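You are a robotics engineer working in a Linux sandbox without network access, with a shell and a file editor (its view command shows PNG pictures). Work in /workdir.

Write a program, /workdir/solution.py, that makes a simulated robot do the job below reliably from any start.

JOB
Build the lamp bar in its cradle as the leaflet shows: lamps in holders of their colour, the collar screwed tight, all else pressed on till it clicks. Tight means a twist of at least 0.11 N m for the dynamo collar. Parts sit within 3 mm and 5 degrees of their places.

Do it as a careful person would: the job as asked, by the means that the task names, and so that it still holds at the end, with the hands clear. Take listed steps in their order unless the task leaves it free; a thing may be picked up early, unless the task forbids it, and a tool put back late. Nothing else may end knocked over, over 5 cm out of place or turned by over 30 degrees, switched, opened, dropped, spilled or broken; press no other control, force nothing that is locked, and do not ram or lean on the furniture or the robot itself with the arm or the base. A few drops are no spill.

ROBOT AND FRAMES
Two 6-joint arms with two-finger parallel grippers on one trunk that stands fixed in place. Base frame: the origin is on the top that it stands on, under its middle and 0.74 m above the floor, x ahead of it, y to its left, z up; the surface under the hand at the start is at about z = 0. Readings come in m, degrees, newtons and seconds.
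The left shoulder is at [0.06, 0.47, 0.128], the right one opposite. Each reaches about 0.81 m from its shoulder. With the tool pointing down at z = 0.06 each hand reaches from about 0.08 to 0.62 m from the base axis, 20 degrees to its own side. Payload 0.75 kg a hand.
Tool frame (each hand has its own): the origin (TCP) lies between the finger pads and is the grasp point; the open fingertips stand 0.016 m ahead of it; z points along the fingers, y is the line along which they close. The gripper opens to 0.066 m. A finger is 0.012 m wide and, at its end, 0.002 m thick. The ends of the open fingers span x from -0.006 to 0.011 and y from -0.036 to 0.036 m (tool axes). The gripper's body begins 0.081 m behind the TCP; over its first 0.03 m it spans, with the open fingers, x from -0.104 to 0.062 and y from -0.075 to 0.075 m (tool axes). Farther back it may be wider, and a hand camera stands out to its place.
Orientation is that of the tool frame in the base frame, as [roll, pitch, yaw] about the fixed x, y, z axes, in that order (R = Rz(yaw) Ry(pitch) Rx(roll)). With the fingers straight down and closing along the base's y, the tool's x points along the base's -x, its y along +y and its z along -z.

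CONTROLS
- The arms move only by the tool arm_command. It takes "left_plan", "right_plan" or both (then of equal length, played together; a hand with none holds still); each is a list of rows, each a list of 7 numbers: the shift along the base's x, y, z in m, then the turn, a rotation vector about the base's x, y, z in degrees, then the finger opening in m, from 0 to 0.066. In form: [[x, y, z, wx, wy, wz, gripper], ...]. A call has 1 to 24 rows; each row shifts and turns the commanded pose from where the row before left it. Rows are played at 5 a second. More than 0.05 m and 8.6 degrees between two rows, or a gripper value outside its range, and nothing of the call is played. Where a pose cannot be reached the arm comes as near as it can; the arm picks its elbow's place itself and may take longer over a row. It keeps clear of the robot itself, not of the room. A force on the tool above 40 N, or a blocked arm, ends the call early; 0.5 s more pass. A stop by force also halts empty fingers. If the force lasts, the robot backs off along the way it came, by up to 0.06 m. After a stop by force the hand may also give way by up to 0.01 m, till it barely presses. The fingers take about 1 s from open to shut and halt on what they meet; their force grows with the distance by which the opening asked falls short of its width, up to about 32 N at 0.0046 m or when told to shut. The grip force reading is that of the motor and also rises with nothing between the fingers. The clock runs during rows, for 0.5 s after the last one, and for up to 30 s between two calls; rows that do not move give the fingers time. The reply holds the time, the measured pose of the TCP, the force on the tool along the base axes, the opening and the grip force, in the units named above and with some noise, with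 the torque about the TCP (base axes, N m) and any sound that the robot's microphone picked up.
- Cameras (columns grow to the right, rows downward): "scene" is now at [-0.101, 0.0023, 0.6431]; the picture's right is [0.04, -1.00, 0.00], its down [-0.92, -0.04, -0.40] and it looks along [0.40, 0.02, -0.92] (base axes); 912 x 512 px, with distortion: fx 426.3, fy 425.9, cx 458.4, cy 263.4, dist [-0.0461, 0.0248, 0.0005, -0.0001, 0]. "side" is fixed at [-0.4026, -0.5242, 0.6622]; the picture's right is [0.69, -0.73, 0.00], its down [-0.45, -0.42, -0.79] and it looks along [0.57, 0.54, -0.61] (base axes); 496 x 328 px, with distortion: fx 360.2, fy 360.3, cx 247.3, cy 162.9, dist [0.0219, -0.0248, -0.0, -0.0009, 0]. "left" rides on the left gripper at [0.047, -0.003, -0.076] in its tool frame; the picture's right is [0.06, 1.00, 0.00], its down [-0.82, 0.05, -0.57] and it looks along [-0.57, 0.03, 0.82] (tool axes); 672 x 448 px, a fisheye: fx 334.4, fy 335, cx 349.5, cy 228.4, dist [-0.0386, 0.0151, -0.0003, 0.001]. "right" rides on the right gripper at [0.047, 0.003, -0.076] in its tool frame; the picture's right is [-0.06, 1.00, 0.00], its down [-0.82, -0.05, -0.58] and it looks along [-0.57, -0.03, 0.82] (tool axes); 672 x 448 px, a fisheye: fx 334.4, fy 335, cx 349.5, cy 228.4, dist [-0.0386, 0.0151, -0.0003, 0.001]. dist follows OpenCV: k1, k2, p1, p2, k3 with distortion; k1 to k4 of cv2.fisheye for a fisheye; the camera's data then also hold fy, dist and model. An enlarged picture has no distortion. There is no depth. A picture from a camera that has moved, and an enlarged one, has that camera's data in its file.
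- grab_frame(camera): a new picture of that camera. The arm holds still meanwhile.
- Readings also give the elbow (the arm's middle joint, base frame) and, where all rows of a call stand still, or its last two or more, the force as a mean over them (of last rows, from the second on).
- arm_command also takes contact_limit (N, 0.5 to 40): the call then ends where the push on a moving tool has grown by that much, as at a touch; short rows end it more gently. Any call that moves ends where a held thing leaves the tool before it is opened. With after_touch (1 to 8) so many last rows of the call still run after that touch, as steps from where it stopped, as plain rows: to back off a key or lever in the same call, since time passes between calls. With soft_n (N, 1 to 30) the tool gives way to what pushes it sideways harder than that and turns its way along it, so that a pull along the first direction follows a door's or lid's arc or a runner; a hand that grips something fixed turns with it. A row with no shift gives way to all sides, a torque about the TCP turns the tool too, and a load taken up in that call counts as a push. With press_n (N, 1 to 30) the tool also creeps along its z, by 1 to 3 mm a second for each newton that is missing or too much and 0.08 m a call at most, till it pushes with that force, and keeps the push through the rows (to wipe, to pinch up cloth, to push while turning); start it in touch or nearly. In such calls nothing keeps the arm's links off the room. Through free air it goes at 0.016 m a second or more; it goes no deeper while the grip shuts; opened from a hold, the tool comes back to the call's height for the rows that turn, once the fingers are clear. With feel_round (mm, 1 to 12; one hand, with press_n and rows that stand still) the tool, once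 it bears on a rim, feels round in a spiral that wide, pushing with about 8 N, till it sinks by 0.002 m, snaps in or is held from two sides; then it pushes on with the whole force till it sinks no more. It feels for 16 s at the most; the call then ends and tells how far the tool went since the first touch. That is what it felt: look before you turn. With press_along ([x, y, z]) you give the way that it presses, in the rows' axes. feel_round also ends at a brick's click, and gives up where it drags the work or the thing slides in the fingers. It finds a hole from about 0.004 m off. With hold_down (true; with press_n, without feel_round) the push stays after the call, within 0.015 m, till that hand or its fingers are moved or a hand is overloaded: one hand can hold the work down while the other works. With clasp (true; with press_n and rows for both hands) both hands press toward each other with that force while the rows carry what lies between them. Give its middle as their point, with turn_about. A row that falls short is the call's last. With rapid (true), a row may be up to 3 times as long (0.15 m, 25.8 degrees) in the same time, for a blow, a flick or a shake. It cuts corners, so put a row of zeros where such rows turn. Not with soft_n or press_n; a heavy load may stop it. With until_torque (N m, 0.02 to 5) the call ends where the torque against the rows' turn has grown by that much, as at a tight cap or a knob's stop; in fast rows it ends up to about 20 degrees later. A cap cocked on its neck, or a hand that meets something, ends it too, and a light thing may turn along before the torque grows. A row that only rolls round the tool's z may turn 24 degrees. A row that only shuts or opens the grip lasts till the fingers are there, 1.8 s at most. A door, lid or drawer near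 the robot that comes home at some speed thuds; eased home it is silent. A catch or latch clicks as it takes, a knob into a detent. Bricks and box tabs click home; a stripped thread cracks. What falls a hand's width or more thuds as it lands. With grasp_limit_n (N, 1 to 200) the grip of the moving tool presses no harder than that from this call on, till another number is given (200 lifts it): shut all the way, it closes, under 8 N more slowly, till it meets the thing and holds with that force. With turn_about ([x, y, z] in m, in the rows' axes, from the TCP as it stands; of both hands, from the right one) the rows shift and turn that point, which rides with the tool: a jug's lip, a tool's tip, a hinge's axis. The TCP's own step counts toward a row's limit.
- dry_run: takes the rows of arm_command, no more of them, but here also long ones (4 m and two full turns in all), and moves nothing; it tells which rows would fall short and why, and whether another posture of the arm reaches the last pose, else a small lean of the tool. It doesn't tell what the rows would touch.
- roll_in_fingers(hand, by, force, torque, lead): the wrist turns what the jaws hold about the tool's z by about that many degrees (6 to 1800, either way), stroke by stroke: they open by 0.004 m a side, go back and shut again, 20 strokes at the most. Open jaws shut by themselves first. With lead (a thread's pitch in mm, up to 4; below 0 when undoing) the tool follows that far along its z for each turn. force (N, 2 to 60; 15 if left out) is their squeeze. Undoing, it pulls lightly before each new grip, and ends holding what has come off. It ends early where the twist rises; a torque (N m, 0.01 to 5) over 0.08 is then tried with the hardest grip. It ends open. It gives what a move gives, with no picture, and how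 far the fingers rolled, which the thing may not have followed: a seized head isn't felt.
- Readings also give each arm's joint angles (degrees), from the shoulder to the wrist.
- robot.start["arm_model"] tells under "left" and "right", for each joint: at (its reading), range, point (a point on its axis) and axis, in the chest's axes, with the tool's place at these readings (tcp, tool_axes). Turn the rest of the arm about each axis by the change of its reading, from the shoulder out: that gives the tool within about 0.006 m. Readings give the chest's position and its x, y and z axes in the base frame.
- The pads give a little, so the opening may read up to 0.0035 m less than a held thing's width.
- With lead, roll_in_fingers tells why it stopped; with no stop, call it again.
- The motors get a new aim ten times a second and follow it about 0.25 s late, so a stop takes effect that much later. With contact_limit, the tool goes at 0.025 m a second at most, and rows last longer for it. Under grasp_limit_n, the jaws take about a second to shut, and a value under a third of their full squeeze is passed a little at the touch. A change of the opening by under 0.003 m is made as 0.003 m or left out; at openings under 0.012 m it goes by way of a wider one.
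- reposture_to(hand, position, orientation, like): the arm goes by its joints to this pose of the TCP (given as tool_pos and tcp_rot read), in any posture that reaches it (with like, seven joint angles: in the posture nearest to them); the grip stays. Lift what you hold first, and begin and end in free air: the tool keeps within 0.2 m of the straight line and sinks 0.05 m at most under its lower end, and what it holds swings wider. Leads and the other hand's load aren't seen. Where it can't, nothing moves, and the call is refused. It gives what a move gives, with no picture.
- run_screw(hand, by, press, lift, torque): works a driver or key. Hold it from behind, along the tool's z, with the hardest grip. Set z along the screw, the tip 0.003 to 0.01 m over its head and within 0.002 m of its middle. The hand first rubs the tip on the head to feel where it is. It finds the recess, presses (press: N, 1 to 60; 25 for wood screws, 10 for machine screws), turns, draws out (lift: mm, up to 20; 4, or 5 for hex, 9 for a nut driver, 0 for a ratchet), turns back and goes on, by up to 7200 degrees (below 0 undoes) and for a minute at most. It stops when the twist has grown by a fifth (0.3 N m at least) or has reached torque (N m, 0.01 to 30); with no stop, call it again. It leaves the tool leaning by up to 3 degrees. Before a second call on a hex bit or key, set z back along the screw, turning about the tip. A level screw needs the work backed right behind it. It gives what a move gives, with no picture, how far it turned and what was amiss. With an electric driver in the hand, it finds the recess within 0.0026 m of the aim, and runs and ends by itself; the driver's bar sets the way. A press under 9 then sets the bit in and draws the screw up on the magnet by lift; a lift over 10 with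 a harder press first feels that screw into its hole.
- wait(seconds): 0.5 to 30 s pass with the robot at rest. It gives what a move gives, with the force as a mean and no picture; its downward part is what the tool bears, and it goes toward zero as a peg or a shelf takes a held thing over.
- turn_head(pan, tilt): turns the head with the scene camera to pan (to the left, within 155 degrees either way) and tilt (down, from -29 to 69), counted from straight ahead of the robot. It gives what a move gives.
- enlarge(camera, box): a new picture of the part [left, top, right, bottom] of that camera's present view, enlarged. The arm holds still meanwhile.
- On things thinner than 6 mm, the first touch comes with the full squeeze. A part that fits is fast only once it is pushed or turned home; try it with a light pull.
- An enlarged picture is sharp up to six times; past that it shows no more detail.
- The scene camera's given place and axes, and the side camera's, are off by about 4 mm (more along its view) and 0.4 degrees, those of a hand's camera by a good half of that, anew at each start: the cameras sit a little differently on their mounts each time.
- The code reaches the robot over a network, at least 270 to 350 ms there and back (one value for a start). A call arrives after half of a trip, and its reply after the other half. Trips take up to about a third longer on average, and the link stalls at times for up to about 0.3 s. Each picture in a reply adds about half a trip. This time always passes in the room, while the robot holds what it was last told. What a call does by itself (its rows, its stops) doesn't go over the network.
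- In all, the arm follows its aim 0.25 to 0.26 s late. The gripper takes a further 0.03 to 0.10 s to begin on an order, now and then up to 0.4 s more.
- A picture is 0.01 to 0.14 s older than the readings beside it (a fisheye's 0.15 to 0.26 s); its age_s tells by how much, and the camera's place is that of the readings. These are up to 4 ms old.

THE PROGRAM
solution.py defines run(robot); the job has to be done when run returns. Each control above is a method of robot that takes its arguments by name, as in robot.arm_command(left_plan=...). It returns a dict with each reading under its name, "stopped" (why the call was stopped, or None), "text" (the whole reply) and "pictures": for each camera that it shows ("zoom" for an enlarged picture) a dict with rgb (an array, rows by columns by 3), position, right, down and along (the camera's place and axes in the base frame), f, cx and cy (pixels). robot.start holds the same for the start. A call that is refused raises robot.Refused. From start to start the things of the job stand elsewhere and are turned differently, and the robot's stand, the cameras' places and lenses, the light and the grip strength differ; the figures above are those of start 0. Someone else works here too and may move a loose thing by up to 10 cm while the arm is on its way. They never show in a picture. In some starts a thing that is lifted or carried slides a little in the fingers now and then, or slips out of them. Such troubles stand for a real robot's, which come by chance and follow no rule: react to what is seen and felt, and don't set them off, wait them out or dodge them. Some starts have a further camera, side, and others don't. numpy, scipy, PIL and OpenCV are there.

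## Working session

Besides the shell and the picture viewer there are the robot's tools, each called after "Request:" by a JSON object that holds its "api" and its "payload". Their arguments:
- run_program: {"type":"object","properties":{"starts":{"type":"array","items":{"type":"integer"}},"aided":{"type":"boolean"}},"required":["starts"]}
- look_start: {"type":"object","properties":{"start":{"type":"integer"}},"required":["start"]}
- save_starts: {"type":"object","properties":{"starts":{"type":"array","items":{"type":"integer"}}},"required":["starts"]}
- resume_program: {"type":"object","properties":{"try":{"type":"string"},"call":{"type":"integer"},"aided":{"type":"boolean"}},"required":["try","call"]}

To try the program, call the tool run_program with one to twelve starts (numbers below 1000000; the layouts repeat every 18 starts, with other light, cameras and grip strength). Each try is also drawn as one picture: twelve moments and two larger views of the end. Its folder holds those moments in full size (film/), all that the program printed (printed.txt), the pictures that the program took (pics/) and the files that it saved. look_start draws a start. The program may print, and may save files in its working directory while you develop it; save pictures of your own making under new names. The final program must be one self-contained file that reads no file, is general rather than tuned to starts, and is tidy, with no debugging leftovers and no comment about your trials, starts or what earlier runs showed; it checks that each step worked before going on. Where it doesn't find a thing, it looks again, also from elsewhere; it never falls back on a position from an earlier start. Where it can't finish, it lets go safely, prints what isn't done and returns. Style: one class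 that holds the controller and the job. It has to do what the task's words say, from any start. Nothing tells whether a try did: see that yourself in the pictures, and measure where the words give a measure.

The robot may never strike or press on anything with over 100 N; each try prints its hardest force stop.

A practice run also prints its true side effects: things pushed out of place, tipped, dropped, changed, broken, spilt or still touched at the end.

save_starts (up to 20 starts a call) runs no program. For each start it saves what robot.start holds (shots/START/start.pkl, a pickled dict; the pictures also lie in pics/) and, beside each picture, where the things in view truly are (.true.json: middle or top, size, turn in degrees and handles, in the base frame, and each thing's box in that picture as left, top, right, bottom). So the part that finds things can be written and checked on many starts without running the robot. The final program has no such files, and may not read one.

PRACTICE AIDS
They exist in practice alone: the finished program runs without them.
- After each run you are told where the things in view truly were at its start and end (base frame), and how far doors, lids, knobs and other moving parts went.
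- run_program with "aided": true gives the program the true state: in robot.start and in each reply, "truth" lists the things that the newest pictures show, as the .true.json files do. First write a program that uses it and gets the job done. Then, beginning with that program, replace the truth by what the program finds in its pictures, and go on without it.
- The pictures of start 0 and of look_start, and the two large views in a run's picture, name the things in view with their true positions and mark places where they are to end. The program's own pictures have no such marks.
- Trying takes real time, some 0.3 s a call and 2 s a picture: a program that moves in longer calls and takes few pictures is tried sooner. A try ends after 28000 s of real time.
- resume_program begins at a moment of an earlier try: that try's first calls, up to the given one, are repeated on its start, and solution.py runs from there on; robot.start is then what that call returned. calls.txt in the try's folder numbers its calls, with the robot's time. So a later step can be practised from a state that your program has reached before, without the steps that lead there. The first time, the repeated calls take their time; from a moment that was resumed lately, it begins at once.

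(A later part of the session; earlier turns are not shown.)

```bash
cd /workdir/dev; wc -l p*_*.py; cat p1_geo.py
```

```text
   229 p1_geo.py
   213 p2_shapes.py
   316 p3_vision.py
   284 p4_control.py
   413 p5_seeing.py
   217 p6_plan.py
   508 p7_job.py
  2180 total
"""Builds the lamp bar in its cradle, step by step as the leaflet shows.

The cameras and both arms are first calibrated on the cradle and the racks. Parts are found by
colour and located by fitting their outlines. A lying part is picked with the hand leaning one
way and set upright by leaning the other way; where that cannot be done from where it lies, it
is first laid down somewhere better. Lengths are in metres and angles in radians, except in the
tables of shapes, which are in millimetres.
"""
from collections import Counter
from contextlib import suppress
from dataclasses import dataclass
from functools import lru_cache
from itertools import product
from types import SimpleNamespace

import cv2
import numpy as np
from scipy.optimize import least_squares
from scipy.spatial import ConvexHull
from scipy.spatial.transform import Rotation

MM, DEG = 1e-3, np.pi / 180
EX, EY, EZ = np.eye(3)

# ---------------------------------------------------------------- geometry


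def frame(position=(0, 0, 0), turn=(0, 0, 0)):
    """Poses (4 x 4) from positions and rotation vectors; both may be arrays of them."""
    position, turn = np.broadcast_arrays(np.asarray(position, float), np.asarray(turn, float))
    pose = np.zeros(position.shape[:-1] + (4, 4))
    pose[..., :3, :3] = Rotation.from_rotvec(np.array(turn.reshape(-1, 3))).as_matrix().reshape(turn.shape + (3,))
    pose[..., :3, 3] = position
    pose[..., 3, 3] = 1
    return pose


def turned(axis, angle):
    return frame(turn=np.multiply.outer(angle, axis))


def nudge(steps):
    """Poses from six numbers each: a shift and a rotation vector."""
    return frame(steps[..., :3], steps[..., 3:6])


def shifted(pose, shift):
    return frame(shift) @ pose


def inverse(pose):
    return np.linalg.inv(pose)


def carry(pose, points):
    """Points (n x 3) moved by one pose or by each of an array of poses."""
    return points @ np.swapaxes(pose[..., :3, :3], -1, -2) + pose[..., None, :3, 3]


def difference(start, end):
    """The shift and the rotation vector, in base axes, that lead from one pose to another."""
    turn = Rotation.from_matrix(end[..., :3, :3] @ np.swapaxes(start[..., :3, :3], -1, -2))
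    return np.concatenate([end[..., :3, 3] - start[..., :3, 3], turn.as_rotvec()], -1)


def moved(pose, steps):
    """The pose shifted and turned about its own origin, in base axes."""
    return frame(pose[:3, 3] + steps[..., :3], steps[..., 3:6]) @ frame(-pose[:3, 3]) @ pose


def aligned(pose, other):
    """The pose brought to the other's origin and axis with no turn about that axis."""
    return moved(pose, np.append(other[:3, 3] - pose[:3, 3], np.cross(pose[:3, 2], other[:3, 2])))


def norm(vectors):
    return np.linalg.norm(vectors, axis=-1)


def unit(vectors):
    return vectors / (norm(vectors)[..., None] + 1e-12)


def dot(a, b):
    return (a * b).sum(-1)


def circle(count):
    angles = np.arange(count) * 2 * np.pi / count
    return np.stack([np.cos(angles), np.sin(angles), 0 * angles], -1)


def ramp(value, low, high):
    return np.clip((value - low) / (high - low), 0, 1)


def leaning(position, heading, lean, roll):
    """A tool pose with the hand leaning toward a heading; at no roll its camera is on that side."""
    return frame(position) @ turned(EZ, heading) @ turned(EY, lean) @ turned(EX, np.pi) @ turned(EZ, roll)


def above(tool, height):
    """Tool poses raised as steeply as can be with neither finger moving toward what lies between them."""
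    closing = tool[..., :3, 1]
    return shifted(tool, height * unit(EZ - closing * closing[..., 2:]))


def bearing(vector):
    return np.arctan2(vector[..., 1], vector[..., 0])


def middle_of(thing, pose):
    return carry(pose, thing.middle[None])[..., 0, :]


# ---------------------------------------------------------------- the arms

SIDE = {"left": -1, "right": 1}
SHOULDER = {"left": np.array([0.06, 0.47, 0.128]), "right": np.array([0.06, -0.47, 0.128])}
UPPER_ARM, UPPER_BEND, FOREARM, HAND_LENGTH = 0.3059, np.arctan(0.2), 0.3, 0.2
JOINT_RANGE = np.array([[-175, 175], [-104, 70], [2, 178], [-175, 175], [-105, 126], [-175, 175]]) * DEG
FLANGE = turned(EY, 90 * DEG)
STIFFNESS = np.array([80, 265, 227, 52, 87, 30.0])
FULLY_OPEN, FINGERTIP, PAD_MIDDLE = 0.066, 0.016, 0.0025


def arm_links(hand, joints):
    """Elbow, wrist and tool pose for joint angles (... x 6)."""
    side, q = SIDE[hand], np.moveaxis(joints, -1, 0)
    waist = shifted(turned(EZ, side * q[0]), SHOULDER[hand])
    elbow = waist @ turned(EY, q[1] + UPPER_BEND) @ frame(UPPER_ARM * EZ)
    wrist = elbow @ turned(EY, q[2] - UPPER_BEND - np.pi / 2) @ frame(FOREARM * EX)
    tool = wrist @ turned(EX, side * q[3]) @ turned(EY, q[4]) @ turned(EX, side * q[5])
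    return elbow[..., :3, 3], wrist[..., :3, 3], tool @ FLANGE @ frame(HAND_LENGTH * EZ)


def upper_arm_corners(hand, joints):
    """The two sides (... x 2 x 3) of the upper arm's bend, which stands out backward."""
    upper = shifted(turned(EZ, SIDE[hand] * joints[..., 0]), SHOULDER[hand]) @ turned(EY, joints[..., 1])
    return carry(upper, np.array([[0.01, 0.04, 0.3], [0.01, -0.04, 0.3]]))


def tool_pose(hand, joints):
    return arm_links(hand, joints)[2]


def solve_arm(hand, tool):
    """Both sets of joint angles (... x 2 x 6) for tool poses; nan where out of reach."""
    side = SIDE[hand]
    wrist = tool[..., :3, 3] - HAND_LENGTH * tool[..., :3, 2] - SHOULDER[hand]
    out, up, span = norm(wrist[..., :2]), wrist[..., 2], norm(wrist)
    cosine = (UPPER_ARM ** 2 + span ** 2 - FOREARM ** 2) / (2 * UPPER_ARM * span)
    waist = np.arctan2(wrist[..., 1], wrist[..., 0])
    upper = np.arctan2(out, up) - np.arccos(np.clip(cosine, -1, 1))
    lower = np.arctan2(out - UPPER_ARM * np.sin(upper), up - UPPER_ARM * np.cos(upper))
    rest = np.swapaxes(turned(EZ, waist) @ turned(EY, lower - np.pi / 2), -1, -2)[..., :3, :3]
    rest = rest @ tool[..., :3, :3] @ FLANGE[:3, :3].T
    joints = np.stack([np.stack([
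        side * waist, upper - UPPER_BEND, lower - upper + UPPER_BEND,
        side * np.arctan2(flip * rest[..., 1, 0], -flip * rest[..., 2, 0]),
        flip * np.arccos(np.clip(rest[..., 0, 0], -1, 1)),
        side * np.arctan2(flip * rest[..., 0, 1], flip * rest[..., 0, 2])], -1) for flip in (1, -1)], -2)
    joints[cosine >= 1] = np.nan
    return joints


def joint_room(joints):
    """How far the nearest joint is from the end of its range (negative: beyond it or out of reach)."""
    room = np.minimum(joints - JOINT_RANGE[:, 0], JOINT_RANGE[:, 1] - joints).min(-1)
    return np.nan_to_num(room, nan=-1.0)


def joint_give(joints):
    """How far each joint sags under the arm's weight, and how far it sticks behind its aim."""
    upper = joints[1] + UPPER_BEND
    out = UPPER_ARM * np.sin(upper) + FOREARM * np.sin(joints[1] + joints[2])
    sag = np.array([0, 0.1 + 2.3 * out, 0.5, 0, 0, 0])
    stick = np.array([0.26, 0.15 + 1.2 * out, 0.52, 0.2, 0.15, 0.25])
    return sag * DEG, stick * DEG


def joint_loads(hand, joints, point, force):
    """The torques with which the joints (... x 6) push a point of the tool with a force."""
    spots = carry(tool_pose(hand, joints[..., None, :] + 1e-4 * np.vstack([np.zeros(6), np.eye(6)])), point[None])
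    return (spots[..., 1:, 0, :] - spots[..., :1, 0, :]) @ force / 1e-4


def hand_pieces(opening):
    """The gripper as convex pieces, each given by two cross sections (z, x from, x to, y from, y to)."""
    gap = opening / MM / 2
    pieces = [[(-81, -23, 23, -75, 75), (-112, -23, 23, -75, 75)],
              [(-112, -30, 30, -30, 30), (-215, -30, 30, -30, 30)],
              [(-68, 42, 56, -9, 9), (-88, 20, 63, -9, 9)],
              [(-95, -95, -50, -27, 27), (-128, -108, -25, -27, 27)],
              [(-128, -108, -25, -27, 27), (-148, -70, -25, -27, 27)]]
    finger = [(16, -4, 9, 0, 2), (-32, -21, 23, 5, 26), (-50, -27, 29, 7, 30), (-81, -23, 23, 9, 30)]
    for side in (1, -1):
        cuts = [(z, x0, x1, side * (gap + y0), side * (gap + y1)) for z, x0, x1, y0, y1 in finger]
        pieces += [list(pair) for pair in zip(cuts, cuts[1:])]
    return np.array(pieces) * MM


def inside_hand(points, opening):
    """Which points, given in the tool's frame, lie within the gripper."""
    first, second = np.swapaxes(hand_pieces(opening), 0, 1)
    x, y, z = np.moveaxis(points[..., None, :], -1, 0)
    share = (z - first[:, 0]) / (second[:, 0] - first[:, 0])
    _, x0, x1, y0, y1 = np.moveaxis(first + share[..., None] * (second - first), -1, 0)
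    return ((share > 0) & (share < 1) & (x > x0) & (x < x1) & ((y - y0) * (y - y1) < 0)).any(-1)


def piece_points(piece, spacing):
    """Points on the skin of one piece of the gripper."""
    points = []
    for share in np.linspace(0, 1, int(abs(piece[1, 0] - piece[0, 0]) / spacing) + 2):
        z, x0, x1, y0, y1 = piece[0] + share * (piece[1] - piece[0])
        x, y = np.meshgrid(*[np.linspace(a, b, int(abs(b - a) / spacing) + 2) for a, b in ((x0, x1), (y0, y1))])
        skin = np.ones(x.shape, bool)
        skin[1:-1, 1:-1] = share in (0, 1)
        points.append(np.stack([x[skin], y[skin], np.full(skin.sum(), z)], -1))
    return np.vstack(points)


@lru_cache
def hand_points(opening):
    """Points all over the gripper, closer together at the fingertips."""
    return np.vstack([piece_points(piece, 4 * MM if piece[0, 0] > 0 else 12 * MM) for piece in hand_pieces(opening)])
```

```bash
cd /workdir/dev; cat p4_control.py
```

```text
# ---------------------------------------------------------------- the controller and the job

# Where a hand looks from to calibrate its arm: a place beside the bar (for the left hand), then in degrees
# the heading that it leans toward (counted from its shoulder's), how far it leans, and its roll.
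CALIBRATION_POSES = [(0.0, 0.14, 0.15, 0, 10, 0), (0.0, -0.06, 0.11, 0, 40, 0), (0.02, 0.08, 0.11, 70, 40, 20),
                     (0.06, 0.04, 0.12, 30, 20, 150), (0.07, 0.14, 0.11, -70, 40, -10),
                     (0.06, 0.18, 0.20, -20, 35, -150), (0.08, 0.15, 0.12, 140, 20, -70)]
# Where the left hand looks from in search of a part; the right one does so from across.
LOOKOUTS = [(0.2, 0.1), (0.3, 0.33), (0.08, 0.2), (0.4, 0.1), (0.45, 0.4), (-0.03, 0.17)]
HOVER = 0.035
# The collar: the torque asked (N m), its thread's pitch (mm) and its thread's length (degrees).
COLLAR_TORQUE, COLLAR_PITCH, COLLAR_THREAD = 0.19, 2, 1080


class Trouble(Exception):
    """A step did not work out."""


@dataclass(eq=False)
class Part:
    """A part as last seen: how well it was recognised, how well its colours show, and how often it gave trouble."""
    kind: str
    pose: np.ndarray
    merit: float = 1.5
    shows: float = 0.6
    failures: int = 0

    def off(self, seat):
        return norm(self.pose[:2, 3] - seat[:2, 3])

    def stands_in(self, seat):
        return self.off(seat) < 5 * MM and self.pose[2, 2] > 0.9


class LampBarBuilder:
    PARKED, TUCKED = np.array([[5, -15, 95, 0, 90, 0], [5, -20, 125, 0, 75, 0]]) * DEG
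    # Expected errors of an arm: its joints' zeros, its foot's pose and its camera's pose on the hand.
    ARM_SPREAD = np.array([2 * DEG] * 6 + [6 * MM, 6 * MM, 3 * MM] + [0.5 * DEG] * 3
                          + [2.2 * MM, 2.2 * MM, 3.5 * MM] + [0.25 * DEG] * 3)

    def __init__(self, robot):
        self.robot, self.reply = robot, robot.start
        self.wide = {name: camera_of(robot.start["pictures"][name]) for name in ("scene", *SIDE)}
        self.mount = {hand: inverse(self.read_pose(hand)) @ self.wide[hand].read for hand in SIDE}
        self.aim = {hand: self.joints(hand) - joint_give(self.joints(hand))[0] for hand in SIDE}
        self.opening, self.strain = dict.fromkeys(SIDE, FULLY_OPEN), dict.fromkeys(SIDE, 0)
        self.errors = {hand: np.zeros(18) for hand in SIDE}
        self.fixes = {hand: [] for hand in SIDE}
        self.scene_error, self.table_hue = np.eye(4), {}
        self.furniture, self.leaflet = {}, None
        self.loose, self.fitted, self.held = [], [], None
        # For each place along the bar: the clicks heard there that no fitted part accounts for.
        self.clicks, self.station = Counter(), 0
        self.chance, self.restlessness = np.random.default_rng(0), 0

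    # ------------------------------------------------------------ moving

    def call(self, control, **arguments):
        try:
            reply = getattr(self.robot, control)(**arguments)
        except self.robot.Refused as refusal:
            raise Trouble(f"{control} was refused: {refusal}") from refusal
        heard = reply["text"].partition("heard:")[2].split("\n")[0]
        self.clicks[self.station] += heard.count("snap") - heard.count("pop")
        if "left_tool_pos" in reply:
            self.reply = reply
        return reply

    def joints(self, hand):
        return np.delete(self.reply[hand + "_joint angles"], 2) * DEG

    def read_pose(self, hand):
        turn = Rotation.from_euler("xyz", self.reply[hand + "_tcp_rot"], degrees=True)
        return frame(self.reply[hand + "_tool_pos"], turn.as_rotvec())

    @staticmethod
    def foot(hand, errors):
        return frame(SHOULDER[hand]) @ nudge(errors[6:12]) @ frame(-SHOULDER[hand])

    def true_pose(self, hand, joints, errors=None):
        """Where the tool truly is at these joint readings."""
        errors = self.errors[hand] if errors is None else errors
        return self.foot(hand, errors) @ tool_pose(hand, joints + errors[:6])

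    def postures(self, hand, tool):
        """The joint readings (... x 2 x 6) at which the tool truly has these poses."""
        return solve_arm(hand, inverse(self.foot(hand, self.errors[hand])) @ tool) - self.errors[hand][:6]

    def posture(self, hand, tool, like=None):
        """Of the postures for a tool pose, the one nearest to the given or the present one."""
        like = self.joints(hand) if like is None else like
        options = self.postures(hand, tool)
        if np.isnan(options).any():
            raise Trouble("a pose is out of reach")
        options = like + (options - like + np.pi) % (2 * np.pi) - np.pi
        return options[np.argmin(norm(options - like))]

    def tool(self, hand):
        """Where the tool truly is now."""
        joints = self.joints(hand)
        return self.true_pose(hand, joints) @ inverse(tool_pose(hand, joints)) @ self.read_pose(hand)

    def fell_short(self):
        return "out of reach" in self.reply["text"]

    def felt_strain(self, hand):
        """How far the motors' aim lies beyond the arm's place, going by the load on the tool."""
        joints, load = self.joints(hand), np.append(self.reply[hand + "_force"], self.reply[hand + "_wrist_torque"])
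        levers = difference(tool_pose(hand, joints), tool_pose(hand, joints + 1e-4 * np.eye(6))) / 1e-4
        return -levers @ load / STIFFNESS

    def play(self, hand, rows):
        rows = np.reshape(rows, (-1, 6))
        plan = np.column_stack([rows[:, :3], rows[:, 3:] / DEG, np.full(len(rows), self.opening[hand])]).tolist()
        for first in range(0, len(plan), 24):
            if self.call("arm_command", **{hand + "_plan": plan[first:first + 24]})["stopped"] or self.fell_short():
                break
        return self.reply["stopped"]

    def drive(self, hand, aims, pace=1.0):
        """Takes the motors' aim through joint angles; rows cannot lead through a straight wrist, so that is skipped."""
        aims = [self.aim[hand], *aims]
        fine = np.vstack([np.linspace(a, b, 40, endpoint=False) for a, b in zip(aims, aims[1:])] + aims[-1:])
        self.aim[hand] = aims[-1]
        bent = np.union1d(np.flatnonzero(abs(fine[:, 4]) > 7 * DEG), [0, len(fine) - 1])
        start = 0
        for before, after in zip(bent, bent[1:]):
            if fine[before, 4] * fine[after, 4] < 0:
                if self.glide(hand, fine[start:before + 1], pace):
                    return self.reply["stopped"]
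                start = after if self.reposture(hand, fine[after]) else before
                if self.reply["stopped"]:
                    return self.reply["stopped"]
        return self.glide(hand, fine[start:], pace)

    def reposture(self, hand, joints):
        """Has the arm go to a posture by its joints; tells whether it agreed to."""
        pose, like = tool_pose(hand, joints), np.insert(joints / DEG, 2, 0).tolist()
        angles = Rotation.from_matrix(pose[:3, :3]).as_euler("xyz", degrees=True).tolist()
        with suppress(Trouble):
            self.call("reposture_to", hand=hand, position=pose[:3, 3].tolist(), orientation=angles, like=like)
            return True
        return False

    def glide(self, hand, path, pace):
        """Plays a dense path of joint angles in rows that use the given share of what a row may do."""
        path = np.vstack([path[0], path])
        poses = tool_pose(hand, path)
        steps = difference(poses[:-1], poses[1:])
        effort = np.max([norm(steps[:, :3]) / 0.042, norm(steps[:, 3:]) / (7.8 * DEG),
                         abs(np.diff(path, axis=0)).max(1) / (10 * DEG)], 0) + 1e-9
        effort = np.append(0, np.cumsum(effort))
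        marks = np.linspace(0, effort[-1], int(effort[-1] / pace) + 2)
        poses = tool_pose(hand, np.stack([np.interp(marks, effort, column) for column in path.T], -1))
        return self.play(hand, np.vstack([difference(poses[:-1], poses[1:]), np.zeros((int(2 * pace), 6))]))

    def follow(self, hand, postures, pace=1.0, strain=0):
        """Moves through postures, leading each joint by its sag, its friction and at the end a strain.

        Without strain the arm is taken to be free, so its place at the end tells anew where the aim lies.
        """
        before = self.joints(hand)
        sag, stick = joint_give(before)
        lead, aims = np.clip(self.aim[hand] - self.strain[hand] - (before - sag), -stick, stick), []
        for joints, share in zip(postures, np.arange(1, len(postures) + 1) / len(postures)):
            sag, stick = joint_give(joints)
            lead = np.clip(lead + 6 * (joints - before), -stick, stick)
            aims.append(joints - sag + lead + share * strain + (1 - share) * self.strain[hand])
            before = joints
        stopped, self.strain[hand] = self.drive(hand, aims, pace), strain
        if stopped or not np.any(strain):
            off = self.joints(hand) - postures[-1]
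            self.aim[hand] = self.aim[hand] - strain + off - 0.4 * np.clip(off, -0.25 * DEG, 0.25 * DEG)
            self.strain[hand] = 0
        elif self.fell_short():
            self.strain[hand] = self.felt_strain(hand)
            self.aim[hand] = self.joints(hand) - joint_give(self.joints(hand))[0] + self.strain[hand]
        return stopped

    def line(self, hand, goal, pace=0.6, strain=0):
        """Moves the tool straight to a pose."""
        start, joints = self.tool(hand), self.joints(hand)
        step, postures = difference(start, goal), [self.posture(hand, start)]
        count = int(max(norm(step[:3]) / 0.015, norm(step[3:]) / (8 * DEG))) + 1
        for share in np.arange(1, count + 1) / count:
            postures.append(self.posture(hand, moved(start, share * step), postures[-1]))
        return self.follow(hand, np.array(postures[1:]) + joints - postures[0], pace, strain)

    def miss(self, hand, goal, point=np.zeros(3)):
        """From where a point of the tool is to where it should be."""
        return (carry(goal, point[None]) - carry(self.tool(hand), point[None]))[0]

    def grip(self, hand, opening):
        self.opening[hand] = float(np.clip(opening, 0, FULLY_OPEN))
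        self.play(hand, np.zeros(6))
        return self.reply[hand + "_gripper_width"]

    # ------------------------------------------------------------ keeping clear

    def surroundings(self, without=None):
        """Everything that stands about, as (shape, pose)."""
        return (self.fixtures() + [(LEAFLET, self.leaflet)]
                + [(PARTS[part.kind], part.pose) for part in self.loose + self.fitted if part is not without]
                + self.robot_body())

    def gaps(self, points, things):
        """How far points are from the table, what borders it and the things, up to a few centimetres."""
        inside = carry(inverse(self.furniture["bar"]), points)
        aside = np.where(points[..., 2] < NEIGHBOUR_HEIGHT, abs(inside[..., 1]), inside[..., 1])
        gaps = np.min([points[..., 2], TABLE[0, 0] - inside[..., 0], TABLE[0, 1] + 0.01 - aside], 0)
        for thing, pose in things:
            corners = carry(pose, thing.hull)
            low, high = corners.min(0) - 0.03, corners.max(0) + 0.03
            near = (points[..., 2] < high[2]) & (points[..., 0] > low[0]) & (points[..., 0] < high[0])
            near &= (points[..., 1] > low[1]) & (points[..., 1] < high[1])
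            if near.any():
                gaps[near] = np.minimum(gaps[near], thing.gap((points[near] - pose[:3, 3]) @ pose[:3, :3]))
        return gaps

    def clearance(self, hand, postures, opening, things, load=None):
        """For each posture, the least room that the arm has to spare; its bulkier parts need more."""
        points = hand_points(round(opening, 3))
        needs = 9 * MM * ramp(-points[:, 2], 0, 0.08)
        if load is not None:
            points, needs = np.vstack([points, load]), np.append(needs, np.zeros(len(load)))
        joints = postures + self.errors[hand][:6]
        elbow, wrist, tool = arm_links(hand, joints)
        forearm = elbow[:, None] + (wrist - elbow)[:, None] * np.linspace(0, 1, 8)[:, None]
        arm = np.concatenate([carry(tool, points), forearm, upper_arm_corners(hand, joints)], 1)
        gaps = self.gaps(carry(self.foot(hand, self.errors[hand]), arm), things)
        return (gaps - np.append(needs, np.full(10, 0.028))).min(1)

    def route(self, hand, start, goal, opening, load=None):
        """Postures that lead from one to another with room to spare, or else barely clear; or None."""
        def raised(joints, rise):
            tool, postures = self.true_pose(hand, joints), [joints]
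            for height in np.arange(0.02, rise + MM, 0.02):
                postures.append(self.posture(hand, shifted(tool, height * EZ), postures[-1]))
            return postures

        things, tightest, best = self.surroundings(), -3 * MM, None
        ends = self.clearance(hand, np.array([start, goal]), opening, things, load)
        detours = [([], [0.5]), ([1, 2], [0.5]), (range(6), [0.5]), ([1, 2], [0, 1]), (range(1, 6), [0, 1])]
        for home, (homeward, shares), rise in product([self.PARKED, self.TUCKED], detours, [0, 0.04, 0.08, 0.14, 0.2]):
            try:
                up, down = raised(start, rise), raised(goal, rise)[::-1]
            except Trouble:
                continue
            between = up[-1] + np.outer(shares, down[0] - up[-1])
            corners = up + list(np.where(np.isin(range(6), homeward), home, between)) + down
            path = np.vstack([np.linspace(a, b, int(abs(b - a).max() / (3 * DEG)) + 1, endpoint=False)
                              for a, b in zip(corners, corners[1:])] + [goal])
            if joint_room(path).min() < min(0, joint_room(start)):
                continue
            away = norm(self.true_pose(hand, path)[:, None, :3, 3] - self.true_pose(hand, path[[0, -1]])[:, :3, 3])
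            wanted = np.minimum(0.02, (ends - 2 * MM + 0.2 * away).min(1))
            room = self.clearance(hand, path, opening, things, load)
            if (room > wanted).all():
                return corners[1:]
            spare = (room - np.minimum(wanted, wanted / 4)).min()
            if spare > tightest:
                tightest, best = spare, corners[1:]
        return best

    def travel(self, hand, goal):
        """Takes an arm to a posture by a clear way."""
        held = self.held
        load = carry(held.in_hand, PARTS[held.kind].cloud) if held and held.hand == hand else None
        width = max(self.opening[hand], self.reply[hand + "_gripper_width"])
        for _ in range(4):
            path = self.route(hand, self.joints(hand), goal, width, load)
            if path is None:
                raise Trouble("no clear way for the arm")
            if self.follow(hand, path):
                raise Trouble(self.reply["stopped"])
            off = difference(self.true_pose(hand, goal), self.tool(hand))
            if norm(off[:3]) < 0.015 and norm(off[3:]) < 4 * DEG and abs(self.joints(hand) - goal).max() < 25 * DEG:
                return
        raise Trouble("the arm does not get there")

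    def park(self, hand):
        if abs(self.joints(hand) - self.PARKED).max() > 4 * DEG:
            self.travel(hand, self.PARKED)
```

```bash
cd /workdir; head -5 runs/049_start134/calls.txt | cut -c1-400; wc runs/049_start134/calls.txt; grep -n -i "stop\|block" runs/049_start134/calls.txt | cut -c1-300 | head; ls runs/049_start134/pics | head -5; ls runs/049_start134/pics | wc -l; grep -i blocked runs/046_start102/printed.txt | cut -c1-300; cat dev/sol_whole.py; cat dev/exp.py | head -120
```

```text
1 2.5 s arm_command
2 6.0 s arm_command
3 7.4 s turn_head
4 7.7 s grab_frame
5 9.0 s enlarge
  759  3036 17908 runs/049_start134/calls.txt
000_left.json
000_left.png
000_right.json
000_right.png
000_scene.json
322
propeller: stopped in row 3 (left hand): the arm was blocked (hand on something outside); the commanded pose is now the measured one
propeller: stopped in row 3 (left hand): the arm was blocked (hand on something outside); the commanded pose is now the measured one
import sys
sys.path.insert(0, '/workdir/dev')
from exp import *


def run(robot):
    whole(robot)
import sys,time,pickle,os
from core import *
np.set_printoptions(precision=2, suppress=True, linewidth=170)
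KEYS='errors fixes scene_error table_hue furniture leaflet loose fitted held aim opening mount'.split()
def tilt_of(pose): return np.arctan2(norm(pose[:2, 2]), pose[2, 2])
def dump(b,f):
    pickle.dump({k:getattr(b,k) for k in KEYS},open(f,'wb'))
def restore(b,f):
    for k,v in pickle.load(open(f,'rb')).items(): setattr(b,k,v)
def begin(robot,f=None):
    b=LampBarBuilder(robot)
    for h in SIDE: b.follow(h,[b.PARKED])
    b.call('turn_head',pan=0,tilt=63)
    if f:
        aim=b.aim; restore(b,f); b.aim=aim; b.look('scene')
    return b
def say(b,h,tag=''):
    r=b.reply; T=b.tool(h)
    print(tag,'t',r['clock'],'p',T[:3,3]*1000,'F',r[h+'_force'],'w',r[h+'_gripper_width'],r['stopped'],flush=True)
def extra(r): return ' | '.join(l for l in r['text'].split('\n') if not l.startswith(('left_','right_','chest','head','clock')))
class Counted:
    """Counts the calls, so that a checkpoint knows its call number."""
    def __init__(s,robot,n=0): s.r=robot; s.n=n; s.start=robot.start; s.Refused=robot.Refused; s.log=open('log.pkl','wb'); s.note=lambda:None
    def __getattr__(s,k):
        f=getattr(s.r,k)
        def g(**a):
            s.n+=1; r=f(**a)
            pickle.dump((s.n,k,a,{x:y for x,y in r.items() if x not in('pictures','text')},extra(r),s.note()),s.log); s.log.flush()
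            return r
        return g
def slim(v):
    if hasattr(v,'maps'): v.maps=None
def checkpoint(b,name,**more):
    d={k:v for k,v in b.__dict__.items() if k not in('robot','prepare')}
    d['wide']={k:SimpleNamespace(**{a:x for a,x in vars(v).items() if a not in('maps','soft','smooth')}) for k,v in d['wide'].items()}
    pickle.dump((b.robot.n,d,more),open(name+'.ck','wb')); print('CHECKPOINT',name,b.robot.n,flush=True)
def watch(b): b.robot.note=lambda:({h:b.aim[h].copy() for h in SIDE},{h:np.array(b.strain[h]) for h in SIDE},b.held and b.held.kind)
def resume(robot,f):
    n,d,more=pickle.load(open('/workdir/runs/'+f+'.ck','rb'))
    b=LampBarBuilder.__new__(LampBarBuilder); b.__dict__.update(d); b.robot=Counted(robot,n); b.__dict__.setdefault('clicks',Counter()); b.__dict__.setdefault('station',0); b.__dict__.setdefault('strain',dict.fromkeys(SIDE,0)); watch(b)
    for p in b.loose: p.__dict__.setdefault('failures',0)
    return b,SimpleNamespace(**more)
def near(b,kind,xy): return min((p for p in b.loose if p.kind==kind),key=lambda p:norm(p.pose[:2,3]*1000-xy))
def draw(v,thing,pose,im=None,col=(255,0,255),r=12):
    im=v.rgb.copy() if im is None else im
    P,_,_=outline(thing,(inverse(pose)@v.pose)[:3,3])
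    for u in pixels(v,carry(pose,P)): cv2.circle(im,tuple(int(a*16) for a in np.clip(u,-9,2000)),r,col,-1,cv2.LINE_AA,4)
    return im
SHOTS=[]
def shot(im,f='m.png',n=3,w=520):
    SHOTS.append(cv2.resize(im,(w,w*2//3),interpolation=cv2.INTER_AREA)); H,W=SHOTS[0].shape[:2]
    o=np.zeros((H*((len(SHOTS)+n-1)//n),W*n,3),np.uint8)
    for k,i in enumerate(SHOTS): o[k//n*H:k//n*H+H,k%n*W:k%n*W+W]=i
    cv2.imwrite(f,o[...,::-1])
def six(a,b):
    d=difference(a,b); return np.append(d[:3]*1000,d[3:]/DEG)
def keep(v,name,**more):
    pickle.dump((SimpleNamespace(**{k:x for k,x in v.__dict__.items() if k not in('maps','smooth')}),more),open(name+'.view','wb'))
def stash(self,tag,v,*a):
    d={k:x for k,x in v.__dict__.items() if k not in('maps','smooth','soft','rgb','free')}; os.makedirs('v',exist_ok=True)
    pickle.dump((d,cv2.imencode('.png',v.rgb)[1],cv2.imencode('.png',np.uint8(v.free))[1],self.table_hue[v.camera],dict(self.furniture,n=self.robot.n),[x for x in a if not hasattr(x,'solids')]),open(f'v/{len(TILES):03d}_{tag}.pkl','wb'))
def unstash(f):
    d,rgb,free,hue,fur,a=pickle.load(open(f,'rb')); v=SimpleNamespace(**d); v.rgb=cv2.imdecode(rgb,-1); v.free=np.float32(cv2.imdecode(free,-1))
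    v.smooth=cv2.GaussianBlur(v.rgb.astype(np.float32),(0,0),0.8); v.maps=colour_maps(v,hue); v.soft=cv2.GaussianBlur(v.smooth,(0,0),0.3*v.grain)
    if v.grain>5: v.smooth=cv2.GaussianBlur(v.smooth,(0,0),0.6*v.blur)
    b=LampBarBuilder.__new__(LampBarBuilder); b.n=fur.pop('n',0); b.furniture=fur; return b,v,a
def trace(self,tag,*a):
    if a and hasattr(a[0],'rgb'): stash(self,tag,*a)
    if tag=='seat':
        v,th,pose,seat=a[:4]; im=draw(v,th,pose,r=8); u=pixels(v,seat[:3,3]); im=cv2.getRectSubPix(im,(260,260),tuple(map(float,np.clip(u,130,np.array(v.rgb.shape[1::-1])-130))))
        tile(im,f'{len(TILES)} {tag}'); print(f'  #{len(TILES)-1}',tag,*[np.round(x,2) for x in a[4:]],flush=True)
    elif a and hasattr(a[0],'rgb'):
        v,k,pose,prior=a[:4]; th=PARTS[k]; im=draw(v,th,pose,r=int(10+v.grain)); u=pixels(v,(pose@[*th.middle,1])[:3])
        r=int(v.grain*1000*min(1.5*norm(th.hull-th.middle).max(),0.06))+5; im=cv2.getRectSubPix(im,(2*r,2*r),tuple(map(float,np.clip(u,0,v.rgb.shape[1::-1]))))
        tile(im,f'{len(TILES)} {tag}')
        if tag!='hold2': print(f'  #{len(TILES)-1}',tag,v.camera,k,six(prior@frame(th.middle),pose@frame(th.middle)).round(1),*[np.round(x,2) for x in a[4:]],flush=True)
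    else: print(' ',round(self.reply['clock']),tag,*[np.round(x,3 if np.ndim(x)==0 else 1) if isinstance(x,(float,np.ndarray,list)) and tag!='missing' else x for x in a],flush=True)
TILES=[]
def tile(im,txt='',n=6,w=260):
    im=cv2.resize(im,(w,w),interpolation=cv2.INTER_AREA); cv2.putText(im,txt,(2,14),0,0.5,(255,255,0)); TILES.append(im)
    k0=(len(TILES)-1)//36*36; T=TILES[k0:]; o=np.zeros((w*((len(T)+n-1)//n),w*n,3),np.uint8)
    for k,i in enumerate(T): o[k//n*w:k//n*w+w,k%n*w:k%n*w+w]=i
    cv2.imwrite(f't{k0//36}.png',o[...,::-1])
LampBarBuilder.trace=trace
def push(b,place,Fs):
    for F in Fs:
        z=(b.tool(b.held.hand)@b.held.in_hand)[2,3]-place[2,3]
        if b.bear(shifted(place,max(z-3*MM,0)*EZ),F): return True
def peek(b,cam,p,w=0.1):
    v=b.look(cam,p,w); H,W=v.rgb.shape[:2]; tile(v.rgb[:,(W-H)//2:(W+H)//2],cam); return v

class Dev(LampBarBuilder):
    def install(self,kind,seat):
        if getattr(self,'skip',0): self.skip-=1; return
        checkpoint(self,'s%02d'%len(self.fitted)); print('  cpu %.0f'%time.process_time()); return super().install(kind,seat)
    def start_over(self,kind,seat,trouble):
        import traceback
        if not isinstance(trouble,Trouble): print(''.join(traceback.format_exception(trouble))[-700:])
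        return super().start_over(kind,seat,trouble)
def whole(robot,cls=None):
    cls=cls or Dev
    import io,contextlib
    f=open('trace.txt','w',buffering=1)
    try:
        with contextlib.redirect_stdout(f):
            if robot.start['clock']>0:
                src,_,code=open('/workdir/dev/from.txt').read().strip().partition('\n'); b,m=resume(robot,src); b.__class__=cls; b.prepare=lambda:None; exec(code,globals(),dict(b=b,robot=robot))
                b.skip=len(b.fitted); b.build()
            else:
                b=cls(Counted(robot)); watch(b); b.build()
    finally:
        f.close(); L=open('trace.txt').read().split('\n')
        print('\n'.join(l for l in L if l and not l.startswith((' ','CHECK')) and 'TEST DROP' not in l)[-700:]); print('tries',sum(' try ' in l for l in L),'picks',sum(' == ' in l for l in L))

class Dropper(Dev):
    """Drops parts on purpose near the end of their way, to practise the recovery."""
    def install(self,kind,seat):
        if getattr(self,'skip',0): self.skip-=1; return
        if not hasattr(self,'luck'): self.luck=np.random.default_rng(int(os.getcwd().split('start')[-1]))
        self.drops=int(self.luck.random()<{'lens':0.4,'propeller':1,'cap':1,'collar':0.7,'blinker':0.7,'dynamo':0.5}.get(kind,0.3))+(kind=='propeller')
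```

```bash
cd /workdir/dev; cat p6_plan.py
```

```text
    # ------------------------------------------------------------ planning

    @staticmethod
    def pinch_width(kind, grasp):
        if abs(grasp[2, 1]) > 0.7:
            return np.ptp(PARTS[kind].hull[:, 2])
        return (13.5 if kind == "blinker" and abs(grasp[0, 1]) > 0.7 else PINCH[kind][2]) * MM

    @staticmethod
    def approaches(kind, pose, to_fit):
        """How a hand may be turned to a part, in the part's frame, as (cost, heading, lean, roll)."""
        up = pose[2, :3]
        if abs(up[2]) < 0.7:
            headings = bearing(up) + np.array([0, -15, 15] + [-30, 30] * (not to_fit)) * DEG
            leans = [40, 45, 52, 60, 75, 90, 105, 120, 135]
        else:
            headings, leans = np.arange(12) * 30 * DEG, [0, 25, 45] if up[2] > 0 else [180, 155, 135]
        sides = np.unique(np.round(headings / (90 * DEG)) % 4) * 90 * DEG if kind == "blinker" else headings
        ways = [(0, heading, lean * DEG, 0) for heading, lean in product(sides, leans)
                if not to_fit or lean <= (0 if kind == "collar" else 60)]
        if abs(up[2]) < 0.7 and not to_fit and kind != "dynamo":
            ways += [(1.5, heading, 90 * DEG, 90 * DEG) for heading in headings]
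        return ways

    @staticmethod
    def blade_cost(tools):
        """What it costs that the fingertips, open or shut, come near the propeller's blades or brush them."""
        tips = carry(tools, np.array(list(product(np.linspace(-4, 9, 6), (-18, -14, -10, 10, 14, 18), [16]))) * MM)
        room, raised = (np.min([blade.gap(tips + lift * EZ) for blade in BLADES], (0, 2)) for lift in (0, 1.5 * MM))
        return np.where(raised > 0, 2 * (1 - ramp(room, 0, 2 * MM)), np.inf)

    def grasps(self, kind, pose, things, to_fit):
        """Ways to pinch a part where it rests, across or end to end, as (cost, the tool's pose in its frame)."""
        low, high, _ = np.array(PINCH[kind]) * MM
        ends, axis = PARTS[kind].hull[:, 2], np.outer(np.arange(low + MM / 2, high, MM), EZ)
        found = []
        for own, heading, lean, endwise in self.approaches(kind, pose, to_fit):
            heights = [(ends.min() + ends.max()) / 2] if endwise else np.arange(low + MM, high + 6 * MM, MM)
            heights, depths = np.meshgrid(heights, np.arange(0, 0.021, MM))
            grasps = (frame(np.outer(heights, EZ)) @ leaning((0, 0, 0), heading, lean, endwise)
                      @ frame(np.outer(depths - FINGERTIP, EZ)))
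            width = self.pinch_width(kind, grasps[0])
            for roll in 0, np.pi:
                tools = grasps @ turned(EZ, roll) @ frame(-PAD_MIDDLE * EX)
                x, _, z = np.moveaxis(carry(inverse(tools), axis) - PAD_MIDDLE * EX, -1, 0)
                pad = ramp(np.minimum(FINGERTIP - z, 5 * MM + 0.32 * (FINGERTIP - z) - abs(x)), 0, 2.5 * MM).sum(1)
                tips = carry(tools, np.array(list(product((-4, 9), (-1, 1), [1]))) * [MM, width / 2, FINGERTIP])
                room = self.gaps(carry(pose, tips), things).min(1)
                foot = tips[..., 2].min(1) - low if to_fit else np.ones(len(tips))
                cost = (4 / (pad + 0.1) + 0.3 * (1 - ramp(room, 0, 2.5 * MM)) + 20 * abs(depths.ravel() - 0.007)
                        + 0.4 * (1 - ramp(foot, 0, 4 * MM)))
                if kind == "propeller":
                    cost += self.blade_cost(tools)
                cost[(room < MM) | (foot < 1.5 * MM) | (pad < 2)] = np.inf
                if np.isfinite(cost).any():
                    found.append((own + cost.min() + 2 * abs((pose @ tools[0])[2, 1]), tools[cost.argmin()]))
        return found

    def reach(self, hand, tools, openings, things, margin=0.3 * MM, press=False):
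        """For tool poses that are come at from above: the cost (inf if not possible) and posture of each."""
        postures = self.postures(hand, tools)
        hover = self.postures(hand, above(tools, HOVER))
        room = np.minimum(joint_room(postures), joint_room(hover))
        postures = np.nan_to_num(postures)
        cost = (2 * (1 - ramp(room, 2 * DEG, 15 * DEG)) + 0.6 * (1 - ramp(abs(postures[..., 4]), 5 * DEG, 25 * DEG))
                + 0.15 * norm(postures[..., [3, 5]]) + 1.5 * (1 - ramp(postures[..., 2], 25 * DEG, 70 * DEG)))
        span = norm(tools[:, None, :2, 3] - SHOULDER[hand][:2])
        cost += 6 * ramp(postures[..., 0], 85 * DEG, 105 * DEG) * ramp(span, 0.3, 0.45)  # behind the trunk
        if press:
            give = joint_loads(hand, postures, np.zeros(3), -EZ) / STIFFNESS
            body = carry(tool_pose(hand, np.stack([postures, postures + 30 * give])), hand_points(0.02)[::9])
            cost += 60 * norm(give) + 2.5 * (1 - ramp(TRUNK.gap(body).min((0, -1)), 0, 0.02))
            cost += 4 * ramp(span, 0.54, 0.62)
        cost[(room < 3 * DEG) | (abs(np.nan_to_num(hover) - postures).max(-1) > 40 * DEG)] = np.inf
        postures, cost = postures[np.arange(len(cost)), cost.argmin(1)], cost.min(1)
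        fine = np.isfinite(cost)
        if fine.any():
            spare = np.min([self.clearance(hand, postures[fine], opening, things) for opening in openings], 0)
            raised = self.clearance(hand, self.postures_near(hand, above(tools[fine], 4 * MM), postures[fine]),
                                    max(openings), things)
            cost[fine] += np.where(spare > margin, 2 * (1 - ramp(raised, 0, 4.5 * MM)), np.inf)
        return cost, postures

    def postures_near(self, hand, tools, like):
        options = self.postures(hand, tools)
        return options[np.arange(len(like)), np.nan_to_num(norm(options - like[:, None]), nan=99).argmin(1)]

    def picks(self, kind, pose, things, to_fit):
        """Ways to pick a part up, the best first."""
        found, by_width = [], {}
        for own, grasp in self.grasps(kind, pose, things, to_fit):
            by_width.setdefault(self.pinch_width(kind, grasp), []).append((own, grasp))
        for hand, (width, grasps) in product(SIDE, by_width.items()):
            for extra, penalty in (0.016, 0), (0.009, 0.4), (0.005, 1.2):
                if not grasps:
                    break
                tools = pose @ np.array([grasp for _, grasp in grasps])
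                costs, postures = self.reach(hand, tools, (width, width + extra), things)
                found += [SimpleNamespace(cost=cost + own + penalty + self.restlessness * self.chance.random(),
                                          hand=hand, grasp=grasp, posture=posture, opening=width + extra, rest=None)
                          for cost, posture, (own, grasp) in zip(costs, postures, grasps) if np.isfinite(cost)]
                grasps = [grasp for grasp, cost in zip(grasps, costs) if cost > 1]
        return sorted(found, key=lambda pick: pick.cost)

    def fits(self, kind, hand, grasp, seat, things, margin=1.3 * MM):
        """Ways to bring a part so held to its seat, best in the head's view: costs, its poses there, postures."""
        turns = np.array(FITTING_TURNS.get(kind, range(0, 360, 15))) * DEG
        poses, width = seat @ turned(EZ, turns), self.pinch_width(kind, grasp)
        costs, postures = self.reach(hand, poses @ grasp, (width + 0.009,), things, margin, press=True)
        spots, eye = carry(seat, PARTS[kind].spots[0][::8, :3]), self.camera_now("scene").pose[:3, 3]
        rays = spots[:, None] + unit(eye - spots)[:, None] * np.geomspace(0.003, 0.25, 24)[:, None]
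        for k in np.flatnonzero(np.isfinite(costs)):
            hidden = inside_hand(carry(inverse(poses[k] @ grasp), rays), width).any(1).mean()
            costs[k] += 1.5 * ramp(hidden, 0.4, 0.85) * (kind != "collar")
        return costs, poses, postures

    def plan_direct(self, kind, pose, seat, things):
        """The best pick from which a part can go straight to its seat, or None."""
        best = None
        for pick in self.picks(kind, pose, things, to_fit=True):
            if best and pick.cost > best.cost - 0.2:
                break
            pick.cost += self.fits(kind, pick.hand, pick.grasp, seat, things)[0].min()
            pick.cost += TOP_VIEW_COST[kind] * (pick.grasp[2, 0] > 0.1)
            if np.isfinite(pick.cost) and (best is None or pick.cost < best.cost):
                best = pick
        return best

    def free_spots(self, hand, things):
        """A few places on the table, with room around them, where a hand works well."""
        grid = floor_grid(0.02).reshape(-1, 3)
        inside = carry(inverse(self.furniture["bar"]), grid)
        grid = grid[(abs(inside[:, 1]) < 0.36) & (inside[:, 0] > -0.2) & (inside[:, 0] < 0.17)]
        grid = grid[norm(grid - self.furniture["bar"][:3, 3]) > PARTS["propeller"].radius + 0.03]
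        room = np.min([thing.gap(carry(inverse(pose), grid + 5 * MM * EZ)) for thing, pose in things], 0)
        cost = (abs(norm(grid[:, :2] - SHOULDER[hand][:2]) - 0.38) + 0.5 * norm(grid - self.furniture["bar"][:3, 3])
                - 4 * np.minimum(room, 0.065) + 3 * np.maximum(0.17 - norm(grid), 0))
        spots = []
        for spot in grid[room > 0.03][np.argsort(cost[room > 0.03])]:
            if len(spots) < 4 and all(norm(spot - other) > 0.07 for other in spots):
                spots.append(spot)
        return spots

    @staticmethod
    def rests(kind, grasp, spot, tilt, hand):
        """Poses in which a part so held may be put down at a spot; a lying one has its top toward a shoulder."""
        thing = PARTS[kind]
        rolled = turned(EY, tilt) @ turned(EZ, np.arange(0, 360, 90 if kind == "blinker" else 5) * DEG)
        heights = (rolled @ grasp)[:, 2]
        upright = rolled[np.argmin(3 * abs(heights[:, 1]) + heights[:, 2]) if tilt else 0] @ frame(-thing.middle)
        headings = bearing(SHOULDER[hand] - spot) + np.array([0, -30, 30] if tilt else range(0, 360, 45)) * DEG
        return shifted(turned(EZ, headings) @ upright, spot - carry(upright, thing.hull)[:, 2].min() * EZ)

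    def put_downs(self, kind, pick, spots, tilt, things):
        """The pick, once for each pose in which it can put its part down at one of the spots."""
        rests = [(rest, (k, hand, turn)) for k, spot in enumerate(spots) for hand in SIDE
                 if 0.25 < norm(spot - SHOULDER[hand]) < 0.6
                 for turn, rest in enumerate(self.rests(kind, pick.grasp, spot, tilt, hand))]
        if not rests:
            return []
        tools = shifted(np.array([rest for rest, _ in rests]), 2 * MM * EZ) @ pick.grasp
        costs, postures = self.reach(pick.hand, tools, (self.pinch_width(kind, pick.grasp) + 0.01,), things)
        return [SimpleNamespace(**{**vars(pick), "cost": pick.cost + cost, "rest": rest, "rest_posture": posture,
                                   "where": where if tilt else where[0]})
                for (rest, where), cost, posture in zip(rests, costs, postures)
                if np.isfinite(cost) and self.gaps(carry(rest, PARTS[kind].cloud) + 2 * MM * EZ, things).min() > 0]

    def yet_to_come(self, kind):
        """The parts, as (shape, pose), that are not fitted now but may be by the time that one of a kind is."""
        last = max(k for k, step in enumerate(STEPS) if any(other == kind for other, _, _ in step))
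        return [(PARTS[other], self.seat(y, z)) for step in STEPS[:last + (KIT[kind] > 1)] for other, y, z in step]

    def plan_move(self, kind, pose, seat, things, limit=np.inf):
        """The best pick, with a pose to put the part down in from which it is easy to fit; or None."""
        picks = self.picks(kind, pose, things, to_fit=False)
        spots = [spot for hand in SIDE for spot in self.free_spots(hand, things)]
        for tilt in [0, 90 * DEG] if kind in STANDING else [90 * DEG]:
            options = [option for hand in SIDE for pick in [pick for pick in picks if pick.hand == hand][:8]
                       for option in self.put_downs(kind, pick, spots, tilt, things)]
            options.sort(key=lambda option: option.cost)
            best, tried = None, set()
            for option in options:
                if option.where not in tried and option.cost + 1 < (best.cost if best else limit):
                    tried.add(option.where)
                    onward = self.plan_direct(kind, option.rest, seat, things)
                    option.cost += 0.5 + (onward.cost if onward else 20 + norm(option.rest[:3, 3] - seat[:3, 3]))
                    if option.cost < (best.cost if best else limit):
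                        best = option
            if best:
                return best
        return None

    def choose(self, kind, seat):
        """The part to handle next for a seat, and how: straight to the seat, or to a better place first.

        A part that lies at the seat goes first. Where nothing can be taken clear of everything, the fingers
        may nudge what is next to it.
        """
        parts = sorted(self.loose_parts(kind), key=lambda part: part.failures + norm(part.pose[:3, 3] - seat[:3, 3]))
        parts = [part for part in parts if part.off(seat) < 0.035] or parts
        for nudging in 0, 2 * MM, 4 * MM, 8 * MM:
            best, chosen = np.inf, None
            for direct, part in product([True, False], parts):
                if best < part.failures + (1.3 if direct else 2.6):
                    continue
                things = [(shrunk(thing, nudging), pose) for thing, pose in self.surroundings(without=part)]
                pick = (self.plan_direct(kind, part.pose, seat, things) if direct
                        else self.plan_move(kind, part.pose, seat, things, best - part.failures))
                if pick and pick.cost + part.failures < best:
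                    best, chosen = pick.cost + part.failures, (part, pick)
            if chosen:
                return chosen
        raise Trouble(f"no way to take a {kind}")

    def seat(self, y, z):
        return self.furniture["bar"] @ frame((0, y * MM, z * MM))
```

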